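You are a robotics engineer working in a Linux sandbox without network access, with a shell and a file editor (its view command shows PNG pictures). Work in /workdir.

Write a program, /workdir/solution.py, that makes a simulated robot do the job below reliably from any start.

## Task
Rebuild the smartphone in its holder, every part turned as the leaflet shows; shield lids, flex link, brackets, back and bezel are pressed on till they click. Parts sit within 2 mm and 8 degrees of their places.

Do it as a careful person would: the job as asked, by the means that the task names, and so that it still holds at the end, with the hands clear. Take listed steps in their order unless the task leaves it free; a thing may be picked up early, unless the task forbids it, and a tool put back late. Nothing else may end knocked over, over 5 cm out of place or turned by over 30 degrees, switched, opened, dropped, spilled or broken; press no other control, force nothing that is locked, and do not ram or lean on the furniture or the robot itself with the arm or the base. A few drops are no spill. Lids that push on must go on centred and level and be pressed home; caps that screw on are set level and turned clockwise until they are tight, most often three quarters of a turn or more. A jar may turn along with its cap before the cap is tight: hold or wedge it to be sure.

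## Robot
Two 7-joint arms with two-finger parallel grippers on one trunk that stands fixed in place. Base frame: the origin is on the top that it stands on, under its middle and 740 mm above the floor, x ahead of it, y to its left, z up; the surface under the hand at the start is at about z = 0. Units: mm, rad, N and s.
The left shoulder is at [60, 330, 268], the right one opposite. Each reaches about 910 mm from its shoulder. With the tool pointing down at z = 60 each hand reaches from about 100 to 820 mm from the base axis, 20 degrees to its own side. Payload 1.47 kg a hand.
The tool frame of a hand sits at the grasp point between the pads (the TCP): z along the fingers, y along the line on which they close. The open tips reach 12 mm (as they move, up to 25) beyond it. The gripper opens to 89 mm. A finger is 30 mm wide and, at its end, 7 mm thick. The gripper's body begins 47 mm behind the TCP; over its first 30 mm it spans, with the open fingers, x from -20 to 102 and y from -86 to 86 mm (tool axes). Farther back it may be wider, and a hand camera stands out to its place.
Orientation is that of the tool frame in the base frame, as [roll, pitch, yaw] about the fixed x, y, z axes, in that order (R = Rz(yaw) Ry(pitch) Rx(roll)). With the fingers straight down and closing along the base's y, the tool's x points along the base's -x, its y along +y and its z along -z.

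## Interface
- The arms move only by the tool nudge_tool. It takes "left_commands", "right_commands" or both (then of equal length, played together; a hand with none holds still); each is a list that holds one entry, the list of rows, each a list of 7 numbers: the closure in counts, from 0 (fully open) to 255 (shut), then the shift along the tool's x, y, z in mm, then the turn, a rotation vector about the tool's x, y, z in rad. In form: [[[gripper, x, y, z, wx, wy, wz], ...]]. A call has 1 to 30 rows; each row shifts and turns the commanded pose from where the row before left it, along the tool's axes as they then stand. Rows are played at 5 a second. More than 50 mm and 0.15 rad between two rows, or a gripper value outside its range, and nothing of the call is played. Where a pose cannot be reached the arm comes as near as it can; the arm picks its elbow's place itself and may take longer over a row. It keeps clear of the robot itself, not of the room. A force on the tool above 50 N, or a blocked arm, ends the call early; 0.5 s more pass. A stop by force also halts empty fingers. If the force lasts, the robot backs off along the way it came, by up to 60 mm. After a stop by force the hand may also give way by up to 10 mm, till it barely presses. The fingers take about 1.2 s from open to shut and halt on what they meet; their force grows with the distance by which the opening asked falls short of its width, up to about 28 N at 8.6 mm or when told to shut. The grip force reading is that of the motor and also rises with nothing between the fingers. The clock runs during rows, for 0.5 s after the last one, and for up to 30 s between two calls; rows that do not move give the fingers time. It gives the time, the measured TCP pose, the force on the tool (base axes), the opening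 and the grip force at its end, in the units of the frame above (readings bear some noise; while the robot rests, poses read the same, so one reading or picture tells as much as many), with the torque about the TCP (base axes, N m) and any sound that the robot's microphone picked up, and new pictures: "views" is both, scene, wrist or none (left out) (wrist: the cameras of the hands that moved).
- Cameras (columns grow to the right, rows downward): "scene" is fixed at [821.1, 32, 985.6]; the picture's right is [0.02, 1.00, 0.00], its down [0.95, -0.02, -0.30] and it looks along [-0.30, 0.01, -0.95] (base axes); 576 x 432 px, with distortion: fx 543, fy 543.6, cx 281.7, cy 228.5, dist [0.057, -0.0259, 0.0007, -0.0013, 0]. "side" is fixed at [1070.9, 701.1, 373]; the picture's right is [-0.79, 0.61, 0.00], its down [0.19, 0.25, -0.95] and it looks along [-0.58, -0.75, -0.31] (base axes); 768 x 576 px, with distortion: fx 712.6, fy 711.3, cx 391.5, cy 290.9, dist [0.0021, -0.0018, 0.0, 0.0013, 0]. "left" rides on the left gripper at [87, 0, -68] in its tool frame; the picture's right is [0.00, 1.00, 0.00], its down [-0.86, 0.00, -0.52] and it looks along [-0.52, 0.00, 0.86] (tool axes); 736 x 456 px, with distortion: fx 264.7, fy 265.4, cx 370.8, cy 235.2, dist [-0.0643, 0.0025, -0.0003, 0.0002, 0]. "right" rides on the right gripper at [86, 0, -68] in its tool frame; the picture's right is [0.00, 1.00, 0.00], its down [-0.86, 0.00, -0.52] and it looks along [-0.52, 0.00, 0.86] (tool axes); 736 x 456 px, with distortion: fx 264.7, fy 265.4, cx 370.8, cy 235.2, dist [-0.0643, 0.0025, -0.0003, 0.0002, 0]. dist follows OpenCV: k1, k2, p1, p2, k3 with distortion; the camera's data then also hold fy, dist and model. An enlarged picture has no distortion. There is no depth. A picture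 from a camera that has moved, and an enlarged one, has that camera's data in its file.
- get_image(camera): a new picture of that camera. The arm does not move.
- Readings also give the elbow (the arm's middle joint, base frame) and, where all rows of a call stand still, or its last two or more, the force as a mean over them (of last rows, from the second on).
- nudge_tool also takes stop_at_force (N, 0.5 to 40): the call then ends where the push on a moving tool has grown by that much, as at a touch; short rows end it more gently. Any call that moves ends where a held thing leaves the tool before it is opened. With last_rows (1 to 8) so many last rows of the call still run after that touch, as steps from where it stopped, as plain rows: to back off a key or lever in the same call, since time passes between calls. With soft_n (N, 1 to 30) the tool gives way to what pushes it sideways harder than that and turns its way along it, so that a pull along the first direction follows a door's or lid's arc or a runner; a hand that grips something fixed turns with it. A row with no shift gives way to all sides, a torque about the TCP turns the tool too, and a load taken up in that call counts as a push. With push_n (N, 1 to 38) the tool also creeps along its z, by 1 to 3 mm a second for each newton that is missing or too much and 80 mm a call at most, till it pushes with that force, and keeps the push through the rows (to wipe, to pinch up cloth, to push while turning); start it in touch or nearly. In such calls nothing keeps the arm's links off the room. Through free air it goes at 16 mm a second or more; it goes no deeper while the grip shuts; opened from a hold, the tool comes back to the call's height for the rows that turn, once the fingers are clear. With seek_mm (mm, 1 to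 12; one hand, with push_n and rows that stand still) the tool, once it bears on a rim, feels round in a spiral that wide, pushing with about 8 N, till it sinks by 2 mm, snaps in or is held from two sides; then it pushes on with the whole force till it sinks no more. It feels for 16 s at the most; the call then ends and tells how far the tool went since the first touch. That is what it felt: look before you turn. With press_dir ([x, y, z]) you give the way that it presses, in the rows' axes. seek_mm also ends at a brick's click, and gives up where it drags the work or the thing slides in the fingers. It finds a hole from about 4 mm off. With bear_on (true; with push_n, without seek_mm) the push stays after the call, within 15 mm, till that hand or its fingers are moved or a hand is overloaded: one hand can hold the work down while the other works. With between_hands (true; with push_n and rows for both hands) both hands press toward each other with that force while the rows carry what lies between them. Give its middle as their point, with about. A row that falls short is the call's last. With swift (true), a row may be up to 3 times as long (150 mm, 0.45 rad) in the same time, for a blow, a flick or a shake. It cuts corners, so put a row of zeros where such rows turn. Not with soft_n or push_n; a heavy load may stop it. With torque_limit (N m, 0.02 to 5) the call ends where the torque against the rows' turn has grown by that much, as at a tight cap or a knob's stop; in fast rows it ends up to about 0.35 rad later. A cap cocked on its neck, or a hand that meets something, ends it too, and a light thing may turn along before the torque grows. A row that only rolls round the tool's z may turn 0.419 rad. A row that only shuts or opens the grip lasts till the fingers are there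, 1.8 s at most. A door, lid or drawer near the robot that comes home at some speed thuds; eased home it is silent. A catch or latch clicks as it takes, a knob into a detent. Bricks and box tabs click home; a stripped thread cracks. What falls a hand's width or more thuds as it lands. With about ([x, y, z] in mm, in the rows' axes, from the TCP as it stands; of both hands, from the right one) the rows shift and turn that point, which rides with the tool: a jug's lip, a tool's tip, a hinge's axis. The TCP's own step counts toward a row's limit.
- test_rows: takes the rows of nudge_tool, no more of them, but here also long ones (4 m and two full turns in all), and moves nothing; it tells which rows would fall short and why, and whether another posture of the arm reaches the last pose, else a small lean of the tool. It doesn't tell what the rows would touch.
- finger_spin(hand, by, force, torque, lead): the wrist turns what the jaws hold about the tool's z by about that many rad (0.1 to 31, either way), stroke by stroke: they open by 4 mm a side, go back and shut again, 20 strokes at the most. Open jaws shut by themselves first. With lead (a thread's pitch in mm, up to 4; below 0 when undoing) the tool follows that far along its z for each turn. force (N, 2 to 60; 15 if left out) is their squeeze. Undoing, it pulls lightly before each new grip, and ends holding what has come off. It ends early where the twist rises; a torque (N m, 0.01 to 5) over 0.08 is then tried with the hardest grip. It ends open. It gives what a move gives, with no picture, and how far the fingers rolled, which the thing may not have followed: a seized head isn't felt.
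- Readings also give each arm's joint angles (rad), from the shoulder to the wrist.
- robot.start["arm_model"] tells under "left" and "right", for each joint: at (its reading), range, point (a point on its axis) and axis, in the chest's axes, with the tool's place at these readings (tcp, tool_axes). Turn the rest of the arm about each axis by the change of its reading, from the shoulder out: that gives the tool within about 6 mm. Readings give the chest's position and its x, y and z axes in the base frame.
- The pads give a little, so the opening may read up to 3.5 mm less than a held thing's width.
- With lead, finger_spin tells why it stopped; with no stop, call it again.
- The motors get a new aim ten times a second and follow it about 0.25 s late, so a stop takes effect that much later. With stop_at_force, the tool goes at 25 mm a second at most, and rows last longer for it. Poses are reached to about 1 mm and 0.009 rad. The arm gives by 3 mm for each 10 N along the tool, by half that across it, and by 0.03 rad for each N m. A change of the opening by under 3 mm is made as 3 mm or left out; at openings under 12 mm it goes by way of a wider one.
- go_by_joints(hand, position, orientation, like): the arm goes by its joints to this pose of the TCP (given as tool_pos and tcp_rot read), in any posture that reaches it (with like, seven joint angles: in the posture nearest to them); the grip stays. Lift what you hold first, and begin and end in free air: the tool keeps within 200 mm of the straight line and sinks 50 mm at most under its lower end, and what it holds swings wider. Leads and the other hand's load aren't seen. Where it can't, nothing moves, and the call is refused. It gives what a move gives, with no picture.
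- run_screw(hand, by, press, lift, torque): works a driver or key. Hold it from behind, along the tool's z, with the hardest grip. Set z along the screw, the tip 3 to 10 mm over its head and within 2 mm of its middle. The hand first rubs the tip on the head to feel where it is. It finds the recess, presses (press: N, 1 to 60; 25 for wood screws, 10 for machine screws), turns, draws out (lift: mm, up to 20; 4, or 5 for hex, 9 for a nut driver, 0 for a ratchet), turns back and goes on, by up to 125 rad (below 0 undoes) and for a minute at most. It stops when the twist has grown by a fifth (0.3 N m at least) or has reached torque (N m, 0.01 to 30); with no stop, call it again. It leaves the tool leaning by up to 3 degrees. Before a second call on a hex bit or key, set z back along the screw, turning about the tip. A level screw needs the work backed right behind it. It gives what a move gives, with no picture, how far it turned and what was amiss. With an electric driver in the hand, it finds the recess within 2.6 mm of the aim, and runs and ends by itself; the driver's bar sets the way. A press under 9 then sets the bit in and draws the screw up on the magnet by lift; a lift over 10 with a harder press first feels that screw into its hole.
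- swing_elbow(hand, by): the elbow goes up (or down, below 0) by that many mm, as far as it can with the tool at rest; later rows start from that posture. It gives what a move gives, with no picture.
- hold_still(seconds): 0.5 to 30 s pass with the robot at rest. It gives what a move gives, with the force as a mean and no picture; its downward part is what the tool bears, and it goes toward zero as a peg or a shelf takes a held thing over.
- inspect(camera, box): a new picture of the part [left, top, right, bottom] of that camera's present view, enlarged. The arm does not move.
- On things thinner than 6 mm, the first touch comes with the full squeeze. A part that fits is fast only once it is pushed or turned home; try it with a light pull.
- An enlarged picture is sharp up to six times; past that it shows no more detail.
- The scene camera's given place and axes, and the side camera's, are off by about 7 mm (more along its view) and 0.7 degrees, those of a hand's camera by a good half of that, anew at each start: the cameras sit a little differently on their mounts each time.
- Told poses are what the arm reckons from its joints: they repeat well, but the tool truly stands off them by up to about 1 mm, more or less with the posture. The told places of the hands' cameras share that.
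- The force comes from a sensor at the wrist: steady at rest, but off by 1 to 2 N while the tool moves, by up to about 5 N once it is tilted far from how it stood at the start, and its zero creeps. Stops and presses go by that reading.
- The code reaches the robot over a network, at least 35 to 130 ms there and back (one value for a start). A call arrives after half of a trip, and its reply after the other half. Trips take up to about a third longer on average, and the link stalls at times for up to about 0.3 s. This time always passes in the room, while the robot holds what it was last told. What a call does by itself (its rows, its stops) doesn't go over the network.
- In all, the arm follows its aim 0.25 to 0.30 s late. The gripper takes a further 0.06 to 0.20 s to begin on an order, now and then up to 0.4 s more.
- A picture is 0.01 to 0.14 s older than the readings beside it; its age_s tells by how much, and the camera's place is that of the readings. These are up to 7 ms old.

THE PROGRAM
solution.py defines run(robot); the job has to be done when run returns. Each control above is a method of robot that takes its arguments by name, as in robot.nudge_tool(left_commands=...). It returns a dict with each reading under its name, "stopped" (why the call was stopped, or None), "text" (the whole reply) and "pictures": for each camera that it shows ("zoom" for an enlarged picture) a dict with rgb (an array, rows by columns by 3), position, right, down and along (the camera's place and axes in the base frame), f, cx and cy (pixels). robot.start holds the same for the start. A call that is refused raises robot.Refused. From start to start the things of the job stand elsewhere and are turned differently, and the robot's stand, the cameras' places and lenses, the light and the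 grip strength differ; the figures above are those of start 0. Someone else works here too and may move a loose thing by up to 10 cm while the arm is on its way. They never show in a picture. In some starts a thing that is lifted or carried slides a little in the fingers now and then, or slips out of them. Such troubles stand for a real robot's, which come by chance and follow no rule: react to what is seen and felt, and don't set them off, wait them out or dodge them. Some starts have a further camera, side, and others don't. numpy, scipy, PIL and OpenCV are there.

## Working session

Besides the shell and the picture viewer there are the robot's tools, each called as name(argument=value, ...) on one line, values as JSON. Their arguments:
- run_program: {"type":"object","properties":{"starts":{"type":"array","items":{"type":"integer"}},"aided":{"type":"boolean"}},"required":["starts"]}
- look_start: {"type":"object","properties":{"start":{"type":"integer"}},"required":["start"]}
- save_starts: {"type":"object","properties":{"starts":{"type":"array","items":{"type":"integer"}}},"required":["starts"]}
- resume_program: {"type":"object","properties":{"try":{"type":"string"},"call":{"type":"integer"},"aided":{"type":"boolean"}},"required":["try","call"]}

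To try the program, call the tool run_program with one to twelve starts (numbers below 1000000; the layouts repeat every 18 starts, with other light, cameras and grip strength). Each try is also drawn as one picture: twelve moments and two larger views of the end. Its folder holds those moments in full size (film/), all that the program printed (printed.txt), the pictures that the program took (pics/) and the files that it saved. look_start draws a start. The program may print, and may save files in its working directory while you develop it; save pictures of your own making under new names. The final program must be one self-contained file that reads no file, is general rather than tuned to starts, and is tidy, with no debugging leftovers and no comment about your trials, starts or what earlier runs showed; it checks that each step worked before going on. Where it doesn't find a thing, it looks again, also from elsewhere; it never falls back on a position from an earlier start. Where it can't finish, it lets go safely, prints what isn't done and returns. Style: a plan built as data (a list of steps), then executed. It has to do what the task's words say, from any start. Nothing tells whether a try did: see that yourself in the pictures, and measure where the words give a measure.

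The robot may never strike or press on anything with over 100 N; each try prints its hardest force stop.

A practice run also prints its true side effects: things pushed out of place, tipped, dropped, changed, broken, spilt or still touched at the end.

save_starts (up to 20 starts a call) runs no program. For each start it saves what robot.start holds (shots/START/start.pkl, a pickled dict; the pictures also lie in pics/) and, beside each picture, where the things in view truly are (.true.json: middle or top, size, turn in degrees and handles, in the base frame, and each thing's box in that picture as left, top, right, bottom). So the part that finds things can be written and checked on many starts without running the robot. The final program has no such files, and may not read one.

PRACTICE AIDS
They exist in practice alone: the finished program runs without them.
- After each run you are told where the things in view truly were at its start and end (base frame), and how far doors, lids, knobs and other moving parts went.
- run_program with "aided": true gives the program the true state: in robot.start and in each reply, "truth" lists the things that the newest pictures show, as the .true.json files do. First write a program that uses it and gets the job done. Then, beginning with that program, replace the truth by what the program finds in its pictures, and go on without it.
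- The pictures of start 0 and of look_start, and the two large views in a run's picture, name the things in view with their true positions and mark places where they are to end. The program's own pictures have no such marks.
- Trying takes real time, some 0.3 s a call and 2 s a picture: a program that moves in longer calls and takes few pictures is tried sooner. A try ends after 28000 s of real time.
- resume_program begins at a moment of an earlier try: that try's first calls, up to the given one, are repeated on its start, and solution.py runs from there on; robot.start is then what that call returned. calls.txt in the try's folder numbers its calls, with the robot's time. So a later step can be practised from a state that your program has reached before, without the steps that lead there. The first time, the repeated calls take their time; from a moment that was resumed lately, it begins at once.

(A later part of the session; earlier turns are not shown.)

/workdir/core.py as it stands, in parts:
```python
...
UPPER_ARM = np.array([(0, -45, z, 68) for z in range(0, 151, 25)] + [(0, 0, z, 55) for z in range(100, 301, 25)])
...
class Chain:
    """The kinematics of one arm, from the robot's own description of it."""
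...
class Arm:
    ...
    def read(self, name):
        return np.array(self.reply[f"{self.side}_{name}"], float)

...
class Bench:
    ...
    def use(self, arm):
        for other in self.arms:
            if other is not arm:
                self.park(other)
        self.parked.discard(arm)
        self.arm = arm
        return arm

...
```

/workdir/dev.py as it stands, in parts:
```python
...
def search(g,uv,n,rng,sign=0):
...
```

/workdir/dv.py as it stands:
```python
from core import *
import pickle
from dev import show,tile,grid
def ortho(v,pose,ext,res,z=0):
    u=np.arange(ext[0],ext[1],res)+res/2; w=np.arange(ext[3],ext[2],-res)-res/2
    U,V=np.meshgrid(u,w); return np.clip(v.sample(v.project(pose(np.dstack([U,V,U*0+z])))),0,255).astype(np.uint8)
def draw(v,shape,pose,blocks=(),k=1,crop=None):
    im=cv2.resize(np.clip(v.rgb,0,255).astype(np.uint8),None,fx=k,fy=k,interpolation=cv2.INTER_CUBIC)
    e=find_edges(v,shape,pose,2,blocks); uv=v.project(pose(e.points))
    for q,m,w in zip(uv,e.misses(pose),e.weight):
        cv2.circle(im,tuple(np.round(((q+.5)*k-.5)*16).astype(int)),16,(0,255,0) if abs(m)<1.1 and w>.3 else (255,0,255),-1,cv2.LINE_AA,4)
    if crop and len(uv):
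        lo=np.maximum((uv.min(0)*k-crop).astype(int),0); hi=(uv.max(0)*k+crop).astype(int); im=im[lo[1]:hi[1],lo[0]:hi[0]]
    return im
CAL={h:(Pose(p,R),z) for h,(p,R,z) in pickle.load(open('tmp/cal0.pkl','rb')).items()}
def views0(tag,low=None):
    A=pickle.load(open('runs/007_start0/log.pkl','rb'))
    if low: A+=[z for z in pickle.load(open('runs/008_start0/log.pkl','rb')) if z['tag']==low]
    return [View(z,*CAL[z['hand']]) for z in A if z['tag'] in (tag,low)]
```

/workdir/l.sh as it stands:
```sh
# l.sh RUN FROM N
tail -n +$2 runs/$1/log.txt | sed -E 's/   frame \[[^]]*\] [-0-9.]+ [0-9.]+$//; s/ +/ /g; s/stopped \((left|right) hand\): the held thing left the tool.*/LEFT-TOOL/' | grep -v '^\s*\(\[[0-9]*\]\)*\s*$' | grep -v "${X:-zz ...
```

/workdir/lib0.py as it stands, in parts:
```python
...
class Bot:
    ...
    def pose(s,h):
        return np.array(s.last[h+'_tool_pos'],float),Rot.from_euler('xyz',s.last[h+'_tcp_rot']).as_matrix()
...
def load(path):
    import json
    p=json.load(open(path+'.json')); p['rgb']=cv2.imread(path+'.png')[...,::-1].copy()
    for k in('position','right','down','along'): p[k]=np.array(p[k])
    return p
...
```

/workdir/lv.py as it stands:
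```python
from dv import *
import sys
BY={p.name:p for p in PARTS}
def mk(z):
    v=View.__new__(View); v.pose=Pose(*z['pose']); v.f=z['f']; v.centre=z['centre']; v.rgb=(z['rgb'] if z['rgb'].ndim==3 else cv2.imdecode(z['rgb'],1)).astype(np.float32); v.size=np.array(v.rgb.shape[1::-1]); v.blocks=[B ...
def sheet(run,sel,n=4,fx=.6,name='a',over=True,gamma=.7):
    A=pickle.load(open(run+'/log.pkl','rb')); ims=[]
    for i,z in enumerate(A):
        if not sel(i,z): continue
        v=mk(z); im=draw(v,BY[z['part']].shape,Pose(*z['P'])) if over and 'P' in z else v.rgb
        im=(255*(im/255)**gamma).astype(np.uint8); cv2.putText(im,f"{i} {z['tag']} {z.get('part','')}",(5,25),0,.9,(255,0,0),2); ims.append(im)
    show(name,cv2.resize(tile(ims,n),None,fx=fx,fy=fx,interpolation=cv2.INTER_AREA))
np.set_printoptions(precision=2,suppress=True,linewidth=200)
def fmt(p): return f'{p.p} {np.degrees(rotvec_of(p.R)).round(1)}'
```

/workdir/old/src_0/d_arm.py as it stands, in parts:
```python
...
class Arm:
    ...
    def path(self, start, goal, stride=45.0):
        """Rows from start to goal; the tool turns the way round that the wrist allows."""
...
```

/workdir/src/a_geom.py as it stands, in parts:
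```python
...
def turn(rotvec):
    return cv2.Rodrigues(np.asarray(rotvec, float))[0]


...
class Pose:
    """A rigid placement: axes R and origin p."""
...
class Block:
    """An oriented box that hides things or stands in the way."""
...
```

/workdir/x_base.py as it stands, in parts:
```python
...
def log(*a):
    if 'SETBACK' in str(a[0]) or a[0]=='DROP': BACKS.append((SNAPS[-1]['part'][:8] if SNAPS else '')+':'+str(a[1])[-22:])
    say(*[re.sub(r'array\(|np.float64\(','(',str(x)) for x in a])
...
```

```bash
cd /workdir; W=230 X=steer sh l.sh 039_start0 59 60; echo ......; W=230 X=steer sh l.sh 039_start13 116 50
```

```text
== front camera 291.5
[47] truth [495.0, -181.0, 7.0] tilt 0 yaw -97.0
[48] close front camera [ 494.47 -180.68 8.47] [('front cam', ([ 494.57, -180.91, 6.96]), 0, (0.7), (0.0))]
[49] close front camera [ 494.47 -180.68 8.47] [('front cam', ([ 494.75, -180.72, 7.77]), 0, (0.79), (0.0))]
 choose right costs [0.0, -1.0] 3.01 w 10 tool [10.5 0. 27.32] [ 0. 180. 0.] seat True lift 1.8 -inf tips False
[50][51] refit [ 0.01 0.3 -0. ] 1.0
 touch True -0.45 [-0.9 -0.3 2.3]
 depth error 0.19
[52] refit [-0.01 -0.63 0. ] 1.0
 shut 9.9 18.1 [-0.2 0.4 0. ]
 held [-0.12 -0.05 -0.01] [-0.65 0.32 0.15] 0.98 9.9
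[53]DROP front camera 0.44 [-95.4 77.35 19.72]
SETBACK dropped for practice
== front camera 330.3
[54] truth [504.0, -111.0, 9.0] tilt 90 yaw -128.0
comb [504.46 -91.5 4.44] [(([ 503., -111., 7.]), 89, 0.93, 0.0), (([ 504., -111., 7.]), 90, 0.92, 0.0), (([ 504., -110., 7.]), 90, 0.91, 0.0), (([ 504., -110., 7.]), 90, 0.89, 0.0)]
[55][56][57] close front camera [ 503.13 -111.48 7.46] [('front cam', ([ 503.74, -110.84, 9.72]), 90, (0.83), 0.0)]
 choose right costs [13.67, 33.3] 0.45 w 8 tool [ 0.25 23.64 13.13] [ 69.1 -69.8 68.7] seat False lift 0.0 0.0 tips True
[58][59] refit [ 0.8 -0.54 0. ] 0.94
 touch True 12.99 [-0.5 0. 2.4]
 above wanted 9.15
SETBACK the fingers met something
== front camera 376.3
[60][61][62] close front camera [ 503.74 -110.84 9.72] [('front cam', ([ 503.98, -110.97, 9.06]), 89, (0.78), (0.05))]
 choose right costs [18.91, 40.08] 0.44 w 8 tool [ 0.18 23.57 13.31] [ 69.5 -70. 68.6] seat False lift 0.0 0.0 tips True
[63][64] refit [-0.34 -0.04 0. ] 0.93
 touch True 13.76 [-0.8 0. 2.3]
 above wanted 9.9
SETBACK the fingers met something
== front camera 401.8
[65][66][67] close front camera [ 503.98 -110.97 9.06] [('front cam', ([ 503.91, -111.34, 9.09]), 91, (0.74), (0.1))]
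 choose right costs [22.92, 41.33] 0.47 w 8 tool [ 0.39 23.81 12.64] [ 67.9 -69.1 69. ] seat False lift 0.0 0.0 tips True
[68][69] refit [-0.08 0.43 -0. ] 0.94
 touch True 13.76 [-0.8 -0.3 2.3]
 above wanted 9.89
SETBACK the fingers met something
== front camera 427.1
[70][71][72] close front camera [ 503.91 -111.34 9.09] [('front cam', ([ 503.97, -111.14, 9.39]), 90, (0.83), (0.15000000000000002))]
 choose right costs [26.21, 41.32] 0.43 w 8 tool [ 0.07 23.8 12.8 ] [ 68.8 -69. 69.4] seat False lift 0.0 0.0 tips True
[73][74] refit [ 0.1 -0.04 -0. ] 0.93
 touch True 13.29 [ 1.1 -0.1 1.7]
 above wanted 9.43
SETBACK the fingers met something
== front camera 449.4
[75][76][77] close front camera [ 503.97 -111.14 9.39] [('front cam', ([ 504.03, -111.04, 9.53]), 90, (0.76), (0.2))]
 choose right costs [30.19, 43.3] 0.49 w 8 tool [-0.56 23.67 12.91] [ 70.1 -68.5 70.4] seat False lift 0.0 0.0 tips True
[78][79] refit [-0.1 -0.29 -0. ] 0.92
 touch True 13.21 [-0.4 -0.1 2. ]
 above wanted 9.37
SETBACK the fingers met something
== front camera 473.9
[80][81][82] close front camera [ 504.03 -111.04 9.53] [('front cam', ([ 503.69, -111.4 , 9.74]), 90, (0.66), (0.25))]
[83]comb [ 504.03 -111.04 4.44] [(([ 503., -111., 7.]), 88, 0.94, (0.25)), (([ 503., -111., 7.]), 92, 0.94, (0.25)), (([ 503., -112., 7.]), 91, 0.71, (0.25)), (([ 503., -112., 7.]), 89, 0.67, (0.25)), (([ 457., -151., 7.]), 0, 0.3
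[84][85][86] close front camera [ 503.26 -111.07 7.47] [('front cam', ([ 503.72, -111.13, 9.21]), 91, (0.72), (0.25))]
[87]comb [ 504.03 -111.04 4.44] [(([ 504., -111., 8.]), 91, 0.94, (0.25)), (([ 504., -111., 8.]), 89, 0.94, (0.25)), (([ 503., -112., 8.]), 87, 0.65, (0.25)), (([ 503., -112., 8.]), 94, 0.65, (0.25)), (([455., -89., 7.]), 0, 0.34,
[88][89][90] close front camera [ 503.74 -111.45 7.58] [('front cam', ([ 503.81, -111.04, 9.67]), 90, (0.81), (0.25))]
 choose right costs [33.82, 43.41] 0.46 w 8 tool [ 0.34 23.7 12.94] [ 68.6 -69.6 68.7] seat False lift 0.0 0.0 tips True
[91][92] refit [ 0.47 -0.13 0. ] 0.94
 touch True 12.84 [-0.7 0.3 1.9]
 above wanted 9.01
......
== wide camera 381.1
[77] truth [407.0, -88.0, 7.0] tilt 0 yaw -14.0
[78] close wide camera [406.92 -88.34 8.45] [('wide came', ([406.87, -88.47, 7.97]), 0, (0.87), (0.0))]
 choose right costs [0.0, -1.0] 2.93 w 12 tool [-10.5 0. 26.58] [180. -0. 0.] seat True lift 2.6 -inf tips False
[79][80] refit [0.62 0.1 0. ] 0.96
 touch True -0.19 [-0.9 -0.4 3. ]
 depth error -0.24
[81] refit [-0.4 0.04 -0. ] 0.85
 shut 11.9 16.3 [-0.2 0.4 0.3]
 held [ 0.12 -0.06 0. ] [-0.05 0.07 -0.08] 0.84 11.9
[82]DROP wide camera 0.4 [-47.52 65.18 20.05]
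SETBACK dropped for practice
== wide camera 411.8
[83] truth [411.0, -66.0, 7.0] tilt 0 yaw 31.0
comb [419.85 -47.62 4.16] [(([411., -67., 5.]), 13, 0.79, (0.0)), (([410., -67., 5.]), 15, 0.77, (0.0)), (([411., -66., 6.]), 0, 0.65, (0.0)), (([411., -66., 6.]), 0, 0.65, (0.0)), (([411., -66., 6.]), 0, 0.64, (0.0))]
[84][85][86] close wide camera [410.8 -66.71 4.96] [('wide came', ([411.33, -65.77, 7.19]), 0, (0.82), (0.0))]
 choose right costs [21.73, 31.23, 20.76] 2.93 w 12 tool [ -0. -10.5 26.58] [127.3 127.3 0. ] seat True lift 2.6 -inf tips False
[87][88] refit [-0.07 0.07 0. ] 0.83
 touch True 12.4 [-0.7 -0.3 2.9]
 above wanted 10.74
SETBACK the fingers met something
== wide camera 450.5
[89][90][91] close wide camera [411.33 -65.77 7.19] [('wide came', ([411.36, -65.91, 7.12]), 0, (0.88), (0.05))]
 choose right costs [23.48, 32.54, 22.26] 2.93 w 12 tool [ 0. 10.5 26.58] [ 127.3 -127.3 -0. ] seat True lift 2.6 -inf tips False
[92][93] refit [-0.14 0.29 0. ] 0.96
 touch True 12.39 [-0.7 -0.1 2.9]
 above wanted 10.68
SETBACK the fingers met something
== wide camera 474.0
[94][95][96] close wide camera [411.36 -65.91 7.12] [('wide came', ([411.22, -65.67, 7.48]), 0, (0.86), (0.1))]
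 choose right costs [25.65, 33.02, 24.65] 2.93 w 12 tool [ 0. 10.5 26.58] [ 127.3 -127.3 -0. ] seat True lift 2.6 -inf tips False
[97][98] refit [ 0.03 -0.1 0. ] 0.83
 touch True 11.93 [-0.7 -0.3 3. ]
 above wanted 10.21
SETBACK the fingers met something
== wide camera 497.6
[99][100][101] close wide camera [411.22 -65.67 7.48] [('wide came', ([411.4 , -65.73, 7.39]), 0, (0.69), (0.15000000000000002))]
 choose right costs [27.02, 33.98, 26.58] 2.93 w 12 tool [10.5 -0. 26.58] [180. -0. 0.] seat True lift 2.6 -inf tips False
[102][103] refit [0.12 0.17 0. ] 0.94
 touch True 12.19 [1.4 0.6 2.9]
 above wanted 10.56
SETBACK the fingers met something
== wide camera 522.4
[104][105][106] close wide camera [411.4 -65.73 7.39] [('wide came', ([411.27, -65.72, 7.03]), 0, (0.89), (0.2))]
 choose right costs [31.53, 36.4, 31.07] 2.93 w 12 tool [ -0. -10.5 26.58] [127.3 127.3 0. ] seat True lift 2.6 -inf tips False
[107][108] refit [-0. -0.13 0. ] 0.84
 touch True 12.45 [-0.7 -0.2 2.9]
 above wanted 10.83
SETBACK the fingers met something
== wide camera 543.9
```

```bash
cd /workdir; W=230 X=steer sh l.sh 039_start16 203 45; echo ......; W=230 X=steer sh l.sh 039_start4 455 70
```

```text
== charging board 450.5
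[79] truth [546.0, 290.0, 16.0] tilt 0 yaw 90.0
[80] close charging board [544.72 290.36 17.67] [('charging ', ([545.33, 290.07, 15.67]), 0, (0.9), (0.0))]
 choose left costs [0.0, -1.0] 1.97 w 22 tool [ 0. 7.5 25.32] [ 127.3 -127.3 -0. ] seat True lift 1.8 -inf tips False
[81][82] refit [-0.27 -0.05 0. ] 1.0
 touch True 0.63 [0.1 0.5 3.4]
 depth error -0.13
[83] refit [ 0.5 0.07 -0. ] 0.97
 shut 22.0 18.7 [1.1 0.4 0.9]
 held [0.01 0.11 0.01] [ 0.29 -0.92 -0.25] 0.87 22.0
[84]DROP charging board 0.56 [ 56.78 -58. 20.97]
SETBACK dropped for practice
== charging board 478.9
[85] truth [543.0, 226.0, 7.0] tilt 0 yaw 91.0
comb [542.91 206.92 4.35] [(([543., 226., 9.]), 7, 0.86, (0.0)), (([543., 226., 8.]), 11, 0.85, (0.0)), (([543., 226., 8.]), 10, 0.85, (0.0)), (([544., 226., 9.]), 0, 0.8, (0.0)), (([543., 226., 9.]), 0, 0.8, (0.0))]
[86][87][88] close charging board [543.48 225.77 8.8 ] [('charging ', ([543.42, 226.09, 7.49]), 0, (0.82), (0.0))]
 choose left costs [23.28, 31.14, 22.31] 1.97 w 22 tool [ 0. 7.5 25.32] [ 127.3 -127.3 -0. ] seat True lift 1.8 -inf tips False
[89][90] refit [ 0.39 -0.07 -0. ] 0.97
 touch True 11.03 [1.2 0.9 3. ]
 above wanted 10.44
SETBACK the fingers met something
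== charging board 538.0
[91][92][93] close charging board [543.42 226.09 7.49] [('charging ', ([543.3 , 226.07, 7.17]), 0, (0.88), (0.05))]
 choose left costs [27.95, 32.52, 26.9] 1.97 w 22 tool [ 0. 7.5 25.32] [ 127.3 -127.3 -0. ] seat True lift 1.8 -inf tips False
[94][95] refit [-0.05 -0.05 -0. ] 0.98
 touch True 11.46 [1.1 1. 3.4]
 above wanted 10.87
SETBACK the fingers met something
== charging board 561.5
[96][97][98] close charging board [543.3 226.07 7.17] [('charging ', ([543.6 , 226.13, 7.67]), 1, (0.73), (0.1))]
 choose left costs [31.04, 29.8, 30.95] SHOVE [526.91 225.83 31.76] [ 128.4 -126.1 0. ] [542.91 226.12 31.76]
[99] shoved [ 4.19 0.27 -0.07] -0.61 stopped in row 4 (left hand): the force on the tool changed by as much as was asked; the commanded pose now lies on the row's line, as far along as the tool got
== charging board 590.9
[100] truth [546.0, 226.0, 7.0] tilt 0 yaw 91.0
[101] close charging board [546.96 226.19 7.67] [('charging ', ([545.87, 225.89, 7.49]), 0, (0.84), (0.1))]
 choose left costs [28.67, 32.55, 30.31] 0.6 w 22 tool [ -0. -11.97 25.34] [ 127.2 -127.2 0.1] seat False lift 0.0 0.0 tips False
[102][103] refit [ 0.17 -0.02 -0. ] 0.98
 touch True 4.08 [1.8 2.1 3.7]
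 above wanted 3.53
SETBACK the fingers met something
== charging board 610.1
[104][105][106] close charging board [545.87 225.89 7.49] [('charging ', ([546. , 226. , 7.48]), 0, (0.85), (0.15000000000000002))]
 choose left costs [32.69, 36.59, 32.76] 0.61 w 22 tool [ 0.04 -12.01 25.3 ] [ 127.2 -127.2 -0.1] seat False lift 0.0 0.0 tips False
[107][108] refit [ 0.09 -0.41 -0. ] 0.95
 touch True 4.25 [0.6 2.1 3.8]
......
== antenna 1222.4
[223] truth [620.0, -100.0, 7.0] tilt 0 yaw 158.0
[224] close antenna [619.73 -99.54 7.76] [('antenna', ([619.86, -99.08, 6.7 ]), 0, (0.97), (0.0))]
 choose right costs [0.46, 3.97] 0.46 w 20 tool [10.49 -0.01 26.45] [-180. -0. -0.] seat False lift 0.0 0.0 tips False
[225][226] refit [ 0.06 -0.11 -0. ] 0.99
 touch True 0.23 [-0.2 -0.8 2.8]
 depth error 0.28
 shut 20.0 16.7 [ 0.4 -0.3 0.1]
 aside 7.34 [ 615.75 -240.8 30.78] [179.4 14.4 0. ] [-0. -0. 0.]
 down True [ 0.25 -0.4 -0.38] [-0.3 -0.4 2.6] [ 0.15 0.58 0.01 1.85 -0.01 0.71 0.01]
== antenna 1259.2
[227] truth [605.0, -244.0, 7.0] tilt 0 yaw -171.0
[228] close antenna [ 605.24 -242.33 6.74] [('antenna', ([ 605.34, -242.49, 6.22]), 0, (0.99), (0.0))]
 choose right costs [0.0, -3.0] 0.86 w 8 tool [ 0. 4.5 26.24] [ 127.3 -127.3 -0. ] seat True lift 0.7 -inf tips False
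[229][230] refit [ 0.16 -0.02 0. ] 1.0
 touch True 0.74 [-0.3 -0.3 2.6]
 depth error -0.56
[231] refit [-0.07 -0.34 -0. ] 0.97
 shut 8.0 21.2 [ 0.1 -0.3 0. ]
 held [ 0.03 -0.05 -0. ] [ 0.74 -0.08 -0.01] 1.0 8.0
[232]DROP antenna 0.91 [ -4.46 -23.12 20.19]
SETBACK dropped for practice
== antenna 1290.5
[233] truth [519.0, 92.0, 31.0] tilt 180 yaw 44.0
comb [507.84 95.96 4.26] [(([518., 92., 18.]), 169, 1.0, 0.0), (([519., 92., 34.]), 172, 0.84, 0.0), (([500., 122., 34.]), 174, 0.58, 0.0), (([500., 122., 33.]), 173, 0.58, 0.0), (([498., 124., 20.]), 174, 0.49, 0.0)]
[234][235][236] close antenna [517.83 92.38 17.98] [('antenna', ([519.28, 91.97, 30.79]), 177, (0.57), 0.0)]
 on frame [-30.45 -19.54 5.18] [-165.5 69.8 2.4] 0.93
 choose left costs [7.2, 12.88] 0.43 w 20 tool [-10.65 0.11 -21.23] [ 2.4 -0.4 180. ] seat False lift 0.0 0.0 tips True
[237][238] refit [-0.01 0.11 0. ] 1.0
 above wanted 3.58
SETBACK the fingers met something
== antenna 1357.7
[239][240][241] close antenna [519.28 91.97 30.79] [('antenna', ([519.09, 92.04, 30.63]), 175, (0.59), (0.05))]
 on frame [-30.48 -19.57 5.21] [-164.6 69.8 5. ] 0.97
 choose right costs [9.85, 14.74] 1.59 w 8 tool [ -1.39 -9.89 -21.03] [ -2.4 2.9 -90. ] seat False lift 0.0 0.0 tips True
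[242][243] refit [-0.55 0.85 0. ] 0.98
 false touch 1.5 0.0
 above wanted 1.03
SETBACK the fingers met something
== antenna 1390.6
[244][245][246] close antenna [519.09 92.04 30.63] [('antenna', ([519.14, 91.98, 30.44]), 177, (0.49), (0.1))]
[247]comb [519.09 92.04 4.26] [(([517., 93., 18.]), 174, 1.0, (0.1)), (([520., 92., 33.]), 179, 0.92, (0.1)), (([521., 89., 17.]), 99, 0.84, (0.1)), (([521., 89., 17.]), 99, 0.78, (0.1)), (([501., 122., 34.]), 172, 0.56, (0.0))]
[248][249][250] close antenna [517.04 93.06 18.12] [('antenna', ([519.14, 91.89, 30.51]), 178, (0.59), (0.1))]
[251][252][253] close antenna [500.47 121.57 33.58] [('black bra', ([503.71, 123.9 , 23.44]), 19, (0.21), (0.0)), ('silver br', ([519.52, 123.01, 47.64]), 89, (0.15), (0.0))]
[254][255][256] close antenna [538.62 96.06 34.01] [('antenna', ([519.16, 91.93, 30.78]), 179, (0.59), (0.1))]
[257]comb [519.09 92.04 4.26] [(([518., 90., 19.]), 164, 1.0, (0.1)), (([548., 98., 20.]), 89, 0.82, (0.0)), (([548., 98., 20.]), 91, 0.82, (0.0)), (([520., 92., 32.]), 170, 0.81, (0.1)), (([547., 98., 20.]), 83, 0.73, (0.0))]
[258][259][260] close antenna [517.81 89.92 18.56] [('antenna', ([519.25, 91.89, 30.54]), 179, (0.52), (0.1))]
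[261][262][263] close antenna [548.27 98.3 19.63] [('antenna', ([539. , 102.24, 33.84]), 43, (0.08), (0.0))]
[264][265][266] close antenna [500.95 122.35 35.97] [('black bra', ([502.29, 123.02, 50.4 ]), 40, (0.22), (0.0)), ('silver br', ([484.81, 155.75, 30.81]), 0, (0.17), (0.0)), ('antenna', ([516.47, 123.22, 36.61]), 96, (0.13), (0.0)
[267][268][269] close antenna [537.99 100.2 18.24] [('antenna', ([519.33, 92.08, 31.06]), 174, (0.6), (0.1))]
[270]survey 92.04010700367817 50 []
[273]comb [485.36 99.55 4.26] [(([519., 92., 33.]), 172, 0.94, (0.1)), (([519., 92., 18.]), 175, 0.89, (0.1)), (([500., 121., 34.]), 174, 0.59, (0.0)), (([500., 121., 34.]), 174, 0.59, (0.0)), (([500., 124., 20.]), 173, 0.52, (0.0
[274][275][276] close antenna [519.31 92.21 32.55] [('antenna', ([519.33, 92.12, 30.38]), 178, (0.4), (0.1))]
[277][278][279] close antenna [500.26 121.48 34.31] [('black bra', ([505.28, 123.96, 29.42]), 17, (0.24), (0.0))]
[280][281][282] close antenna [538.17 95.8 34.11] [('antenna', ([519.45, 92. , 30.78]), 179, (0.57), (0.1))]
[283][284][285] close antenna [543.74 117.84 36.61] [('antenna', ([544.9 , 118.91, 40.84]), 0, (0.19), (0.0))]
[286]survey 110 49 []
[290]survey -110 51 [('fingerpri', ([ 436., -202.]), 0.97), ('small shi', ([610., -89.]), 0.96), ('large shi', ([611., -29.]), 0.93), ('main boar', ([530., -69.]), 0.83), ('battery', ([ 565., -169.]), 0.81)]
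[295]survey 330 55 [('silver br', ([465., 240.]), 0.9), ('back', ([455., 420.]), 0.9), ('black bra', ([400., 240.]), 0.86), ('bezel', ([596., 431.]), 0.79), ('flex link', ([480., 310.]), 0.77)]
[301]survey -330 55 []
[306]comb [519.09 92.04 4.26] [(([517., 93., 18.]), 173, 1.0, (0.0)), (([547., 101., 19.]), 92, 0.88, (0.0)), (([520., 92., 33.]), 176, 0.86, (0.0)), (([520., 89., 17.]), 98, 0.73, (0.0)), (([500., 122., 34.]), 171, 0.56, (0.0))]
[307][308][309] close antenna [516.85 92.83 18.07] [('antenna', ([519.32, 92. , 30.66]), 178, (0.59), (0.0))]
 on frame [-30.49 -19.47 5.24] [165.8 -70.1 -0.8] 0.89
 choose left costs [12.33, 16.55] 0.57 w 20 tool [ 11.3 0.1 -21.53] [ 0.3 0.5 -0. ] seat False lift 0.0 0.0 tips True
[310][311] refit [-0.13 -0.19 -0. ] 1.0
 above wanted 4.6
SETBACK the fingers met something
== antenna 1785.9
[312][313][314] close antenna [547.33 100.8 18.86] [('antenna', ([538.44, 101.8 , 29.56]), 0, (0.11), (0.0))]
[315]comb [519.32 92. 4.26] [(([517., 93., 18.]), 173, 1.0, (0.15000000000000002)), (([520., 92., 33.]), 178, 0.91, (0.15000000000000002)), (([521., 89., 18.]), 96, 0.88, (0.15000000000000002)), (([512., 98., 18.]), 97, 0.79, (0.0
```

```bash
cd /workdir; python - <<'E'
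import json,glob
d=json.load(open(glob.glob('shots/15/pics/*scene*.true.json')[0] if glob.glob('shots/15/pics/*scene*.true.json') else glob.glob('shots/15/*.true.json')[0]))
print(type(d)); 
t=d if isinstance(d,list) else d.get('things',d)
for x in t: print(x)
E
ls shots/15 shots/15/pics; grep -n "leant\|jump cost\|passed its" runs/039_start15/log.txt | cut -c1-260 | head -40
```

```text
<class 'dict'>
{'name': 'clamped phone frame', 'centre': [485.0, 100.0, 18.0], 'size': [110.0, 190.0, 28.0], 'yaw': 90.0, 'tilt': 0, 'foot_top_z': [4.0, 32.0], 'box': [214, 234, 339, 303]}
{'name': 'main camera', 'centre': [421.0, -7.0, 7.0], 'size': [14.0, 14.0, 7.0], 'yaw': -31.0, 'tilt': 0, 'foot_top_z': [4.0, 11.0], 'box': [206, 289, 217, 298]}
{'name': 'wide camera', 'centre': [602.0, 117.0, 7.0], 'size': [12.0, 12.0, 7.0], 'yaw': 107.0, 'tilt': 0, 'foot_top_z': [4.0, 11.0], 'box': [339, 279, 348, 285]}
{'name': 'front camera', 'centre': [437.0, -121.0, 7.0], 'size': [8.0, 10.0, 6.0], 'yaw': -32.0, 'tilt': 0, 'foot_top_z': [4.0, 10.0], 'box': [173, 338, 181, 347]}
{'name': 'earpiece', 'centre': [366.0, 85.0, 7.0], 'size': [12.0, 9.0, 5.0], 'yaw': -83.0, 'tilt': 0, 'foot_top_z': [4.0, 9.0], 'box': [211, 250, 218, 257]}
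{'name': 'ringer module', 'centre': [508.0, 292.0, 7.0], 'size': [13.0, 16.0, 6.0], 'yaw': -98.0, 'tilt': 0, 'foot_top_z': [4.0, 10.0], 'box': [327, 213, 337, 221]}
{'name': 'headphone jack', 'centre': [660.0, 85.0, 7.0], 'size': [9.0, 16.0, 6.0], 'yaw': -122.0, 'tilt': 0, 'foot_top_z': [4.0, 10.0], 'box': [364, 299, 375, 309]}
{'name': 'vibration unit', 'centre': [496.0, 356.0, 7.0], 'size': [10.0, 13.0, 5.0], 'yaw': 75.0, 'tilt': 0, 'foot_top_z': [4.0, 9.0], 'box': [335, 198, 343, 204]}
{'name': 'antenna module', 'centre': [354.0, -80.0, 7.0], 'size': [8.0, 20.0, 5.0], 'yaw': 27.0, 'tilt': 0, 'foot_top_z': [4.0, 9.0], 'box': [146, 302, 153, 313]}
{'name': 'fingerprint sensor', 'centre': [584.0, -120.0, 7.0], 'size': [11.0, 11.0, 5.0], 'yaw': -121.0, 'tilt': 0, 'foot_top_z': [4.0, 9.0], 'box': [260, 373, 271, 384]}
{'name': 'green main board', 'centre': [530.0, -70.0, 15.0], 'size': [54.0, 30.0, 4.0], 'yaw': 90.0, 'tilt': 0, 'foot_top_z': [13.0, 18.0], 'box': [231, 321, 267, 353]}
{'name': 'blue charging board', 'centre': [546.0, 240.0, 16.0], 'size': [22.0, 17.0, 6.0], 'yaw': 90.0, 'tilt': 0, 'foot_top_z': [13.0, 19.0], 'box': [333, 228, 346, 236]}
{'name': 'smartphone battery', 'centre': [565.0, -170.0, 16.0], 'size': [42.0, 60.0, 5.0], 'yaw': 90.0, 'tilt': 0, 'foot_top_z': [13.0, 18.0], 'box': [205, 375, 262, 419]}
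{'name': 'large shield lid', 'centre': [610.0, -30.0, 15.0], 'size': [20.0, 13.0, 3.0], 'yaw': 90.0, 'tilt': 0, 'foot_top_z': [13.0, 16.0], 'box': [304, 331, 318, 344]}
{'name': 'small shield lid', 'centre': [610.0, -90.0, 15.0], 'size': [15.0, 11.0, 3.0], 'yaw': 90.0, 'tilt': 0, 'foot_top_z': [13.0, 16.0], 'box': [287, 360, 298, 372]}
{'name': 'main flex link', 'centre': [480.0, 310.0, 14.0], 'size': [11.0, 84.0, 3.0], 'yaw': 90.0, 'tilt': 0, 'foot_top_z': [13.0, 16.0], 'box': [303, 200, 343, 213]}
shots/15:
pics
start.pkl

shots/15/pics:
000_left.json
000_left.png
000_left.true.json
000_right.json
000_right.png
000_right.true.json
000_scene.json
000_scene.png
000_scene.true.json
000_side.json
000_side.png
000_side.true.json
55:      TEXT 356.6 the left upper arm leant on something, up to 12 N
56:      TEXT 358.2 the left upper arm leant on something, up to 8 N
57:      TEXT 359.4 the left upper arm leant on something, up to 7 N
59:      TEXT 360.7 the left upper arm leant on something, up to 15 N
60:      TEXT 362.4 the left upper arm leant on something, up to 19 N
795:[346]   jump cost 2.0 [([ 0.61, -0.87,  0.  ,  3.05,  0.  ,  0.96,  0.01])] [233.2  208.77 117.24]
905:[669]   jump cost 6.6 [([ 0.5 , -0.53,  0.  ,  2.91,  0.  ,  0.77,  2.24])] [ 293.23 -201.78  108.35]
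906:      TEXT 3472.5 the left upper arm leant on something, up to 28 N
907:      TEXT 3473.7 the left upper arm leant on something, up to 28 N
908:[670]      TEXT 3475.7 the left upper arm leant on something, up to 28 N
915:      TEXT 3555.4 the left upper arm leant on something, up to 11 N
916:      TEXT 3556.7 the left upper arm leant on something, up to 15 N
917:[690]      TEXT 3558.4 the left upper arm leant on something, up to 33 N
970:[790]      TEXT 4042.9 the left upper arm leant on something, up to 9 N
971:[791]      TEXT 4046.6 the left upper arm leant on something, up to 24 N
972:      TEXT 4047.8 the left upper arm leant on something, up to 9 N
974:      TEXT 4054.5 the left upper arm leant on something, up to 20 N
1275:[1631]      TEXT 7765.2 the left upper arm leant on something, up to 16 N
1276:      TEXT 7766.4 the left upper arm leant on something, up to 5 N
1277:[1632]      TEXT 7768.8 the left upper arm leant on something, up to 18 N
1278:      TEXT 7770.0 the left upper arm leant on something, up to 8 N
1280:      TEXT 7774.5 the left upper arm leant on something, up to 13 N
1390:[1947]      TEXT 9134.1 the left upper arm leant on something, up to 16 N
1391:      TEXT 9135.4 the left upper arm leant on something, up to 8 N
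1392:[1948]      TEXT 9137.8 the left upper arm leant on something, up to 37 N
1393:      TEXT 9139.0 the left upper arm leant on something, up to 12 N
1395:      TEXT 9143.9 the left upper arm leant on something, up to 10 N
1871:[2806]   jump cost 16.9 [([ 1.85, -0.61, -1.17,  2.54, -0.34,  1.09, -2.32]), ([ 0.32, -0.79,  0.6 ,  2.81,  0.36,  1.09, -2.67]), ([ 0.32, -0.43,  0.6 ,  2.81,  0.36,  0.73, -2.67])] [ 251.39 -102.35   98.58]
1873:      TEXT 12816.7 stopped (right hand): the force on the tool passed its limit at 60 N (the readings are from after the stop); the commanded pose is now the measured one
1874:SETBACK the right arm was stopped: stopped (right hand): the force on the tool passed its limit at 60 N (the readings are from after the stop); the commanded pose is now the measured one
1876:   jump cost 4.0 [([ 0.4 , -0.62, -0.6 ,  2.1 , -0.34,  1.58,  0.29])] [ 360. -480.  360.]
1900:[2875]   jump cost 20.9 [([ 2.02, -0.89, -1.2 ,  2.74, -0.96,  1.08, -1.68])] [ 251.39 -102.35   98.58]
1901:      TEXT 13190.6 stopped (right hand): the force on the tool passed its limit at 50 N (the readings are from after the stop); the commanded pose is now the measured one
1902:SETBACK the right arm was stopped: stopped (right hand): the force on the tool passed its limit at 50 N (the readings are from after the stop); the commanded pose is now the measured one
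1924:[2932]   jump cost 20.5 [([ 2.02, -0.89, -1.2 ,  2.74, -0.96,  1.08, -1.68])] [ 251.39 -102.35   98.58]
1925:[2933]   jump cost 33.3 [([ 1.14, -0.74, -0.29,  2.77, -0.29,  1.  ,  0.35]), ([ 0.28, -0.4 ,  0.6 ,  2.79,  0.34,  0.72,  2.4 ])] [ 263.48 -103.83   98.58]
```

View /workdir/start0/pics/000_side.png

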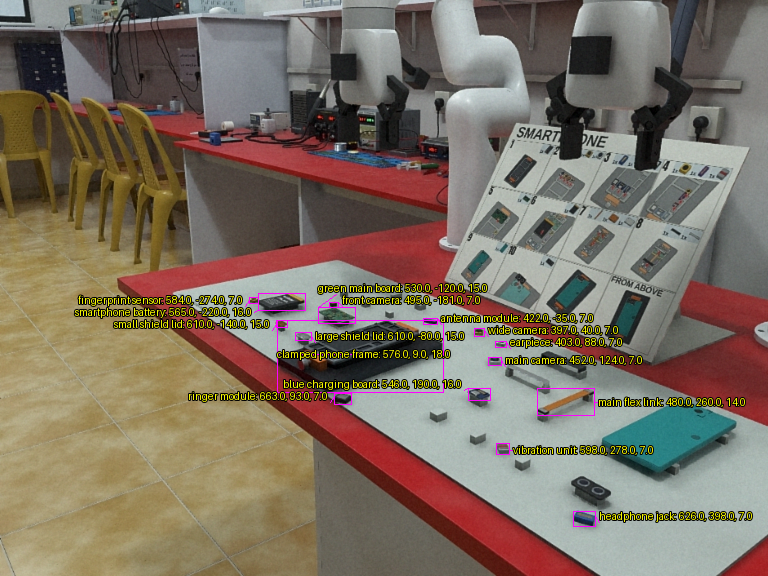

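```bash
cd /workdir; python - <<'E'
import cv2,numpy as np,glob
ims=[]
for s in (0,3,15,16):
    for cam in ('scene','side'):
        f=f'shots/{s}/pics/000_{cam}.png'
        im=cv2.imread(f)
        if im is None: continue
        ims.append(cv2.resize(im,(768,576)))
ims=ims[:6]
while len(ims)<6: ims.append(ims[0]*0)
cv2.imwrite('tmp/a.png',cv2.resize(np.vstack([np.hstack(ims[:3]),np.hstack(ims[3:])]),None,fx=.8,fy=.8))
E
sed -n 45,62p runs/039_start15/log.txt | cut -c1-250; head -3 runs/039_start15/log.txt
```

```text
[40] truth [375.0, 103.0, 7.0] tilt 180 yaw -92.0
comb [412.26 112.69   4.02] [(([426., 120.,  35.]), 177, 0.98, 0.0), (([426., 120.,  35.]), 177, 0.98, 0.0), (([373., 103.,   5.]), 166, 0.92, 0.0), (([425., 121.,  21.]), 168, 0.82, 0.0), (([425., 121.,  21.]), 168, 0.82, 0.0)]
[41][42][43]  close earpiece [426.2  119.56  34.75] [('earpiece', ([425.21, 107.68,  28.58]), 0, (0.43), (0.0)), ('black bra', ([425.29,  98.74,  29.28]), 37, (0.1), (0.0))]
[44][45][46]  close earpiece [373.4  102.59   5.15] [('earpiece', ([374.78, 102.24,   5.94]), 178, (0.63), 0.0)]
 choose left costs [0.77] 0.45 w 12 tool [  0.23   9.23 -21.77] [-1.9  1.  90. ] seat False lift 0.0 0.0 tips True
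[47][48]  refit [0.24 0.23 0.  ] 0.77
  touch True 0.91 [-0.7  0.1  2.5]
  depth error -0.2
  shut 12.0 15.9 [ 0.2 -0.4  0. ]
 aside 9.73 [615.59 166.24  27.09] [ 72.5 -88.9  52.3] [19.72 95.99  0.  ]
      TEXT 356.6 the left upper arm leant on something, up to 12 N
      TEXT 358.2 the left upper arm leant on something, up to 8 N
      TEXT 359.4 the left upper arm leant on something, up to 7 N
  down True [-0.09 -0.14  2.81] [-0.5  0.1  3. ] [-0.12  1.01  0.03  1.44  1.11  1.49 -2.48]
      TEXT 360.7 the left upper arm leant on something, up to 15 N
      TEXT 362.4 the left upper arm leant on something, up to 19 N
  swept None
== earpiece 365.9
leaflet [224.53   9.39 139.41] [43.6 49.6 88.5] 0.99
[0]holder [484.7   97.63  30.  ] [ 0.   0.  89.4] [487.89  97.35  34.38] [-0.5 -0.4 89.8] 0.99
[1]  cal view [-7.    2.32  3.22] 0.99
```

View /workdir/tmp/a.png

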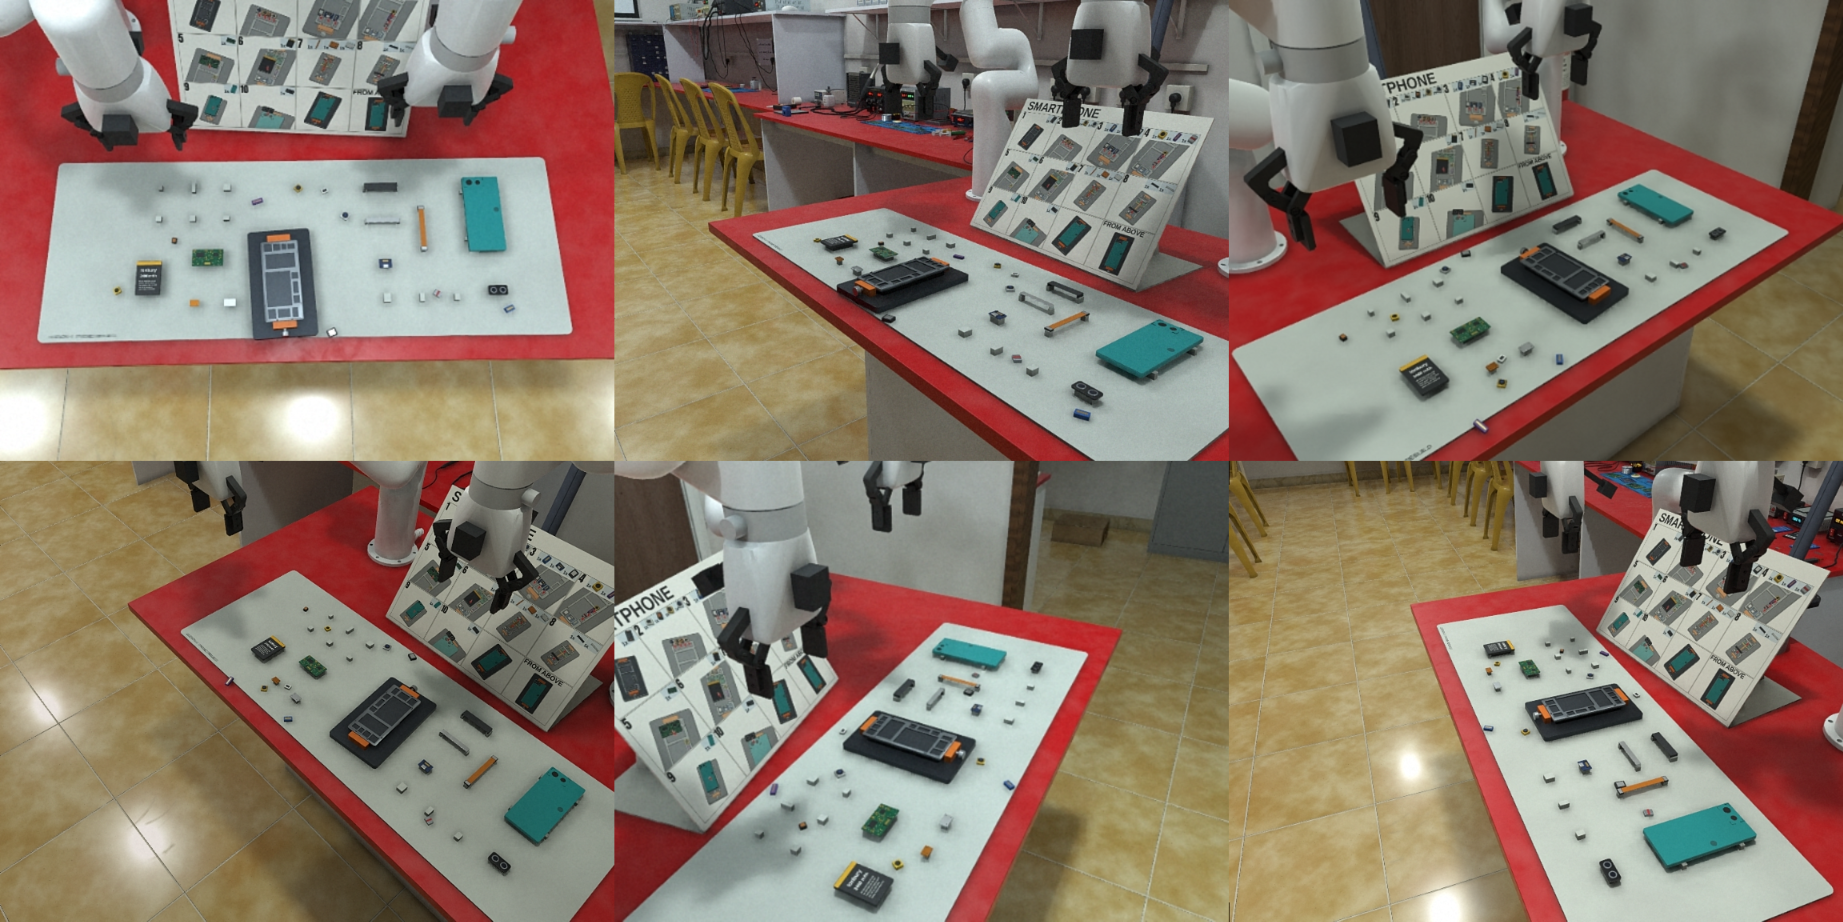

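```bash
cd /workdir; sed -n 1,6p runs/039_start15/calls.txt | cut -c1-300; grep -l leant runs/*/log.txt runs/*/printed.txt; grep -n -B8 -A3 leant runs/037_start47/log.txt | cut -c1-220 | head -50; cat x_lean.py | head -40
```

```text
1 4.3 s go_by_joints
2 5.6 s nudge_tool
3 5.7 s inspect
4 11.9 s go_by_joints
5 13.2 s nudge_tool
6 16.4 s go_by_joints
runs/037_start47/log.txt
runs/039_start15/log.txt
runs/022_start0/printed.txt
runs/023_start0/printed.txt
runs/023_start16/printed.txt
runs/026_start3/printed.txt
runs/027_start0/printed.txt
runs/029_start19/printed.txt
runs/029_start23/printed.txt
runs/029_start27/printed.txt
621-[243][244]  close bezel [595.2  430.84  13.55] [('bezel', ([594.13, 444.73,  14.53]), 0, (0.36))]
622-[245]  close bezel [595.2  430.84  13.55] [('bezel', ([594.9 , 429.31,  14.63]), 179, (0.56))]
623- choose left cost 0.5 0.41 w 33 tool [ -0.09 -10.23 -21.26] [ -0.6  -0.3 -90. ] seat False lift 0.0 0.0 pitch 1.25
624-[246][247]  refit [ 0.04  0.03 -0.  ] 1.0
625-  touch True 0.18 [-0.8  0.9  1.7]
626-  depth error 0.43
627-  shut 32.8 18.6 [-0.3  0.9 -1. ]
628- aside 0.8 [550.27 510.62  28.92] [101.2 -67.8  73. ]
629:      TEXT 1429.6 the left upper arm leant on something, up to 5 N
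630-  down True [ 0.03  0.08 -0.52] [-1.5 -0.6  3.2] [-1.22  1.01  0.56  1.67  0.69  1.24 -2.4 ]
631-== bezel 1439.4
632-[248][249]  close bezel [557.01 493.99   5.54] [('bezel', ([559.88, 486.47,   5.36]), 0, (0.79))]
def run(robot):
    J=Job(robot); L,R=J.arms; J.park(R); a=L; a.set_opening(20)
    a.go(upright(500,330,150,np.pi+1)); a.raise_elbow(); print(a.read('joint angles'))
    tgt=np.array([90,300,330.])
    for eye,up in (((330,0,520),Z),((120,-60,560),X),((450,60,300),Z),((260,-60,330),Z)):
        z=unit(tgt-eye); x=unit(np.cross(z,up)); cam=Pose(eye,np.c_[x,np.cross(z,x),z])
        best=None
        for roll in (0,np.pi/2,-np.pi/2,np.pi):
            t=cam@Pose((0,0,0),turn(roll*Z))@R.camera.inv
            try: R.reply=robot.go_by_joints(hand='right',position=list(map(float,t.p)),orientation=list(map(float,Rotation.from_matrix(t.R).as_euler('xyz')))); R.aim=R.pose
            except robot.Refused as e: print('ref',str(e)[:80]); continue
            keep('s',R.look([tgt+(0,0,170),tgt-(0,0,130)],60),q=R.read('joint angles'),ql=np.array(R.reply['left_joint angles'])); break
    pickle.dump(LOG,open('log.pkl','wb'))
```

```bash
cd /workdir; cat > tmp/t_link.py <<'E'
import sys; sys.path.insert(0,'.')
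from lv import *
import glob,re
import matplotlib; matplotlib.use('Agg')
st=pickle.load(open('shots/1/start.pkl','rb')); CH={h:Chain(st,h) for h in('left','right')}
rows=[]
for r in sorted(glob.glob('runs/03[79]_*')):
    SN=pickle.load(open(r+'/snaps.pkl','rb')); leaf=Block(Pose(*SN[0]['leaf'][0]),np.array(SN[0]['leaf'][1]))
    top=leaf.pose([(x,leaf.half[1]-d,z) for x in np.linspace(-210,210,85) for d in (0,10,20,40) for z in(-4,4)])
    side=None; L=open(r+'/log.txt').read().split('\n'); leant=False
    for n,l in enumerate(L):
        m=re.search(r'choose (left|right)',l)
        if m: side=m[1]
        if 'leant' in l: leant=True
        m=re.search(r'\[\s*((?:-?\d+\.\d*\s*){7})\]\s*$',l)
        if m and side and ('steer' in l or 'down' in l):
            q=np.array(m[1].split(),float); c=CH[side]
            U=Pose(c.shoulder,turn(c.axes[0]*q[0])@turn(q[1]*Y)*(1,c.sign,1))
            P=(top-U.p)@U.R; d=(np.linalg.norm(P[:,None]-UPPER_ARM[:,:3],axis=2)-UPPER_ARM[:,3]).min(1); k=d.argmin()
            if d[k]<34: rows.append((r[5:],side,q[:3],P[k].round(),round(d[k],1),leant))
            if leant: break
seen=set()
for x in sorted(rows,key=lambda x:x[4]):
    key=(x[0],tuple((x[3]/6).round()))
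    if key not in seen: seen.add(key); print(*x)
E
python tmp/t_link.py 2>&1 | head -70
```

```text
Traceback (most recent call last):
  File "/workdir/tmp/t_link.py", line 4, in <module>
    import matplotlib; matplotlib.use('Agg')
    ^^^^^^^^^^^^^^^^^
ModuleNotFoundError: No module named 'matplotlib'
```

```bash
cd /workdir; sed -i '/matplotlib/d' tmp/t_link.py; python tmp/t_link.py 2>&1 | head -70
```

```text
037_start52 left [ 1.07  1.19 -0.58] [ 55.  40. 125.] 12.9 False
037_start52 left [ 1.1   1.2  -0.57] [ 55.  42. 129.] 14.0 False
037_start52 left [ 0.38  0.87 -0.51] [ 78. -19.  86.] 15.0 False
037_start52 left [ 0.39  0.87 -0.51] [ 81. -27.  89.] 15.4 False
039_start14 right [ 0.15 -0.01 -0.  ] [  54. -108.  -13.] 16.4 False
037_start52 left [ 0.48  0.88 -0.58] [ 83. -21.  93.] 18.3 False
037_start52 left [ 1.13  1.17 -0.58] [ 58.  46. 126.] 19.1 False
037_start52 left [-0.3   0.2  -0.03] [ 83. -68.  12.] 19.1 False
037_start48 left [ 0.13  0.02 -0.25] [  67. -101.   -2.] 19.5 False
037_start43 left [-0.2   1.06  0.05] [  46. -120.   69.] 19.8 False
039_start3 left [ 0.8   0.48 -0.29] [ 83. -19.  37.] 19.9 False
037_start48 left [ 0.15  0.02 -0.26] [  69. -100.   -2.] 20.2 False
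039_start3 left [0.69 0.27 0.01] [ 86. -29.  18.] 20.2 False
037_start47 left [-1.22  1.01  0.56] [ -30. -102.  -61.] 20.5 True
039_start15 left [-0.12  1.01  0.03] [  23. -130.   29.] 20.8 True
037_start43 right [0.55 0.91 0.03] [ 80. -86. 102.] 21.8 False
037_start48 left [-1.14  0.56  0.54] [-63. -94. -44.] 23.0 False
039_start4 left [-0.66  1.03 -0.  ] [  21. -135.   21.] 24.2 False
037_start43 left [-0.34  1.09  0.29] [  36. -130.   55.] 24.4 False
037_start45 left [ 0.08  0.14 -0.05] [  45. -128.   -4.] 26.2 False
039_start3 left [ 1.2   0.76 -0.8 ] [70. 18. 59.] 26.3 False
037_start52 left [-0.07  0.01 -0.06] [ 97. -53.  -4.] 29.2 False
```

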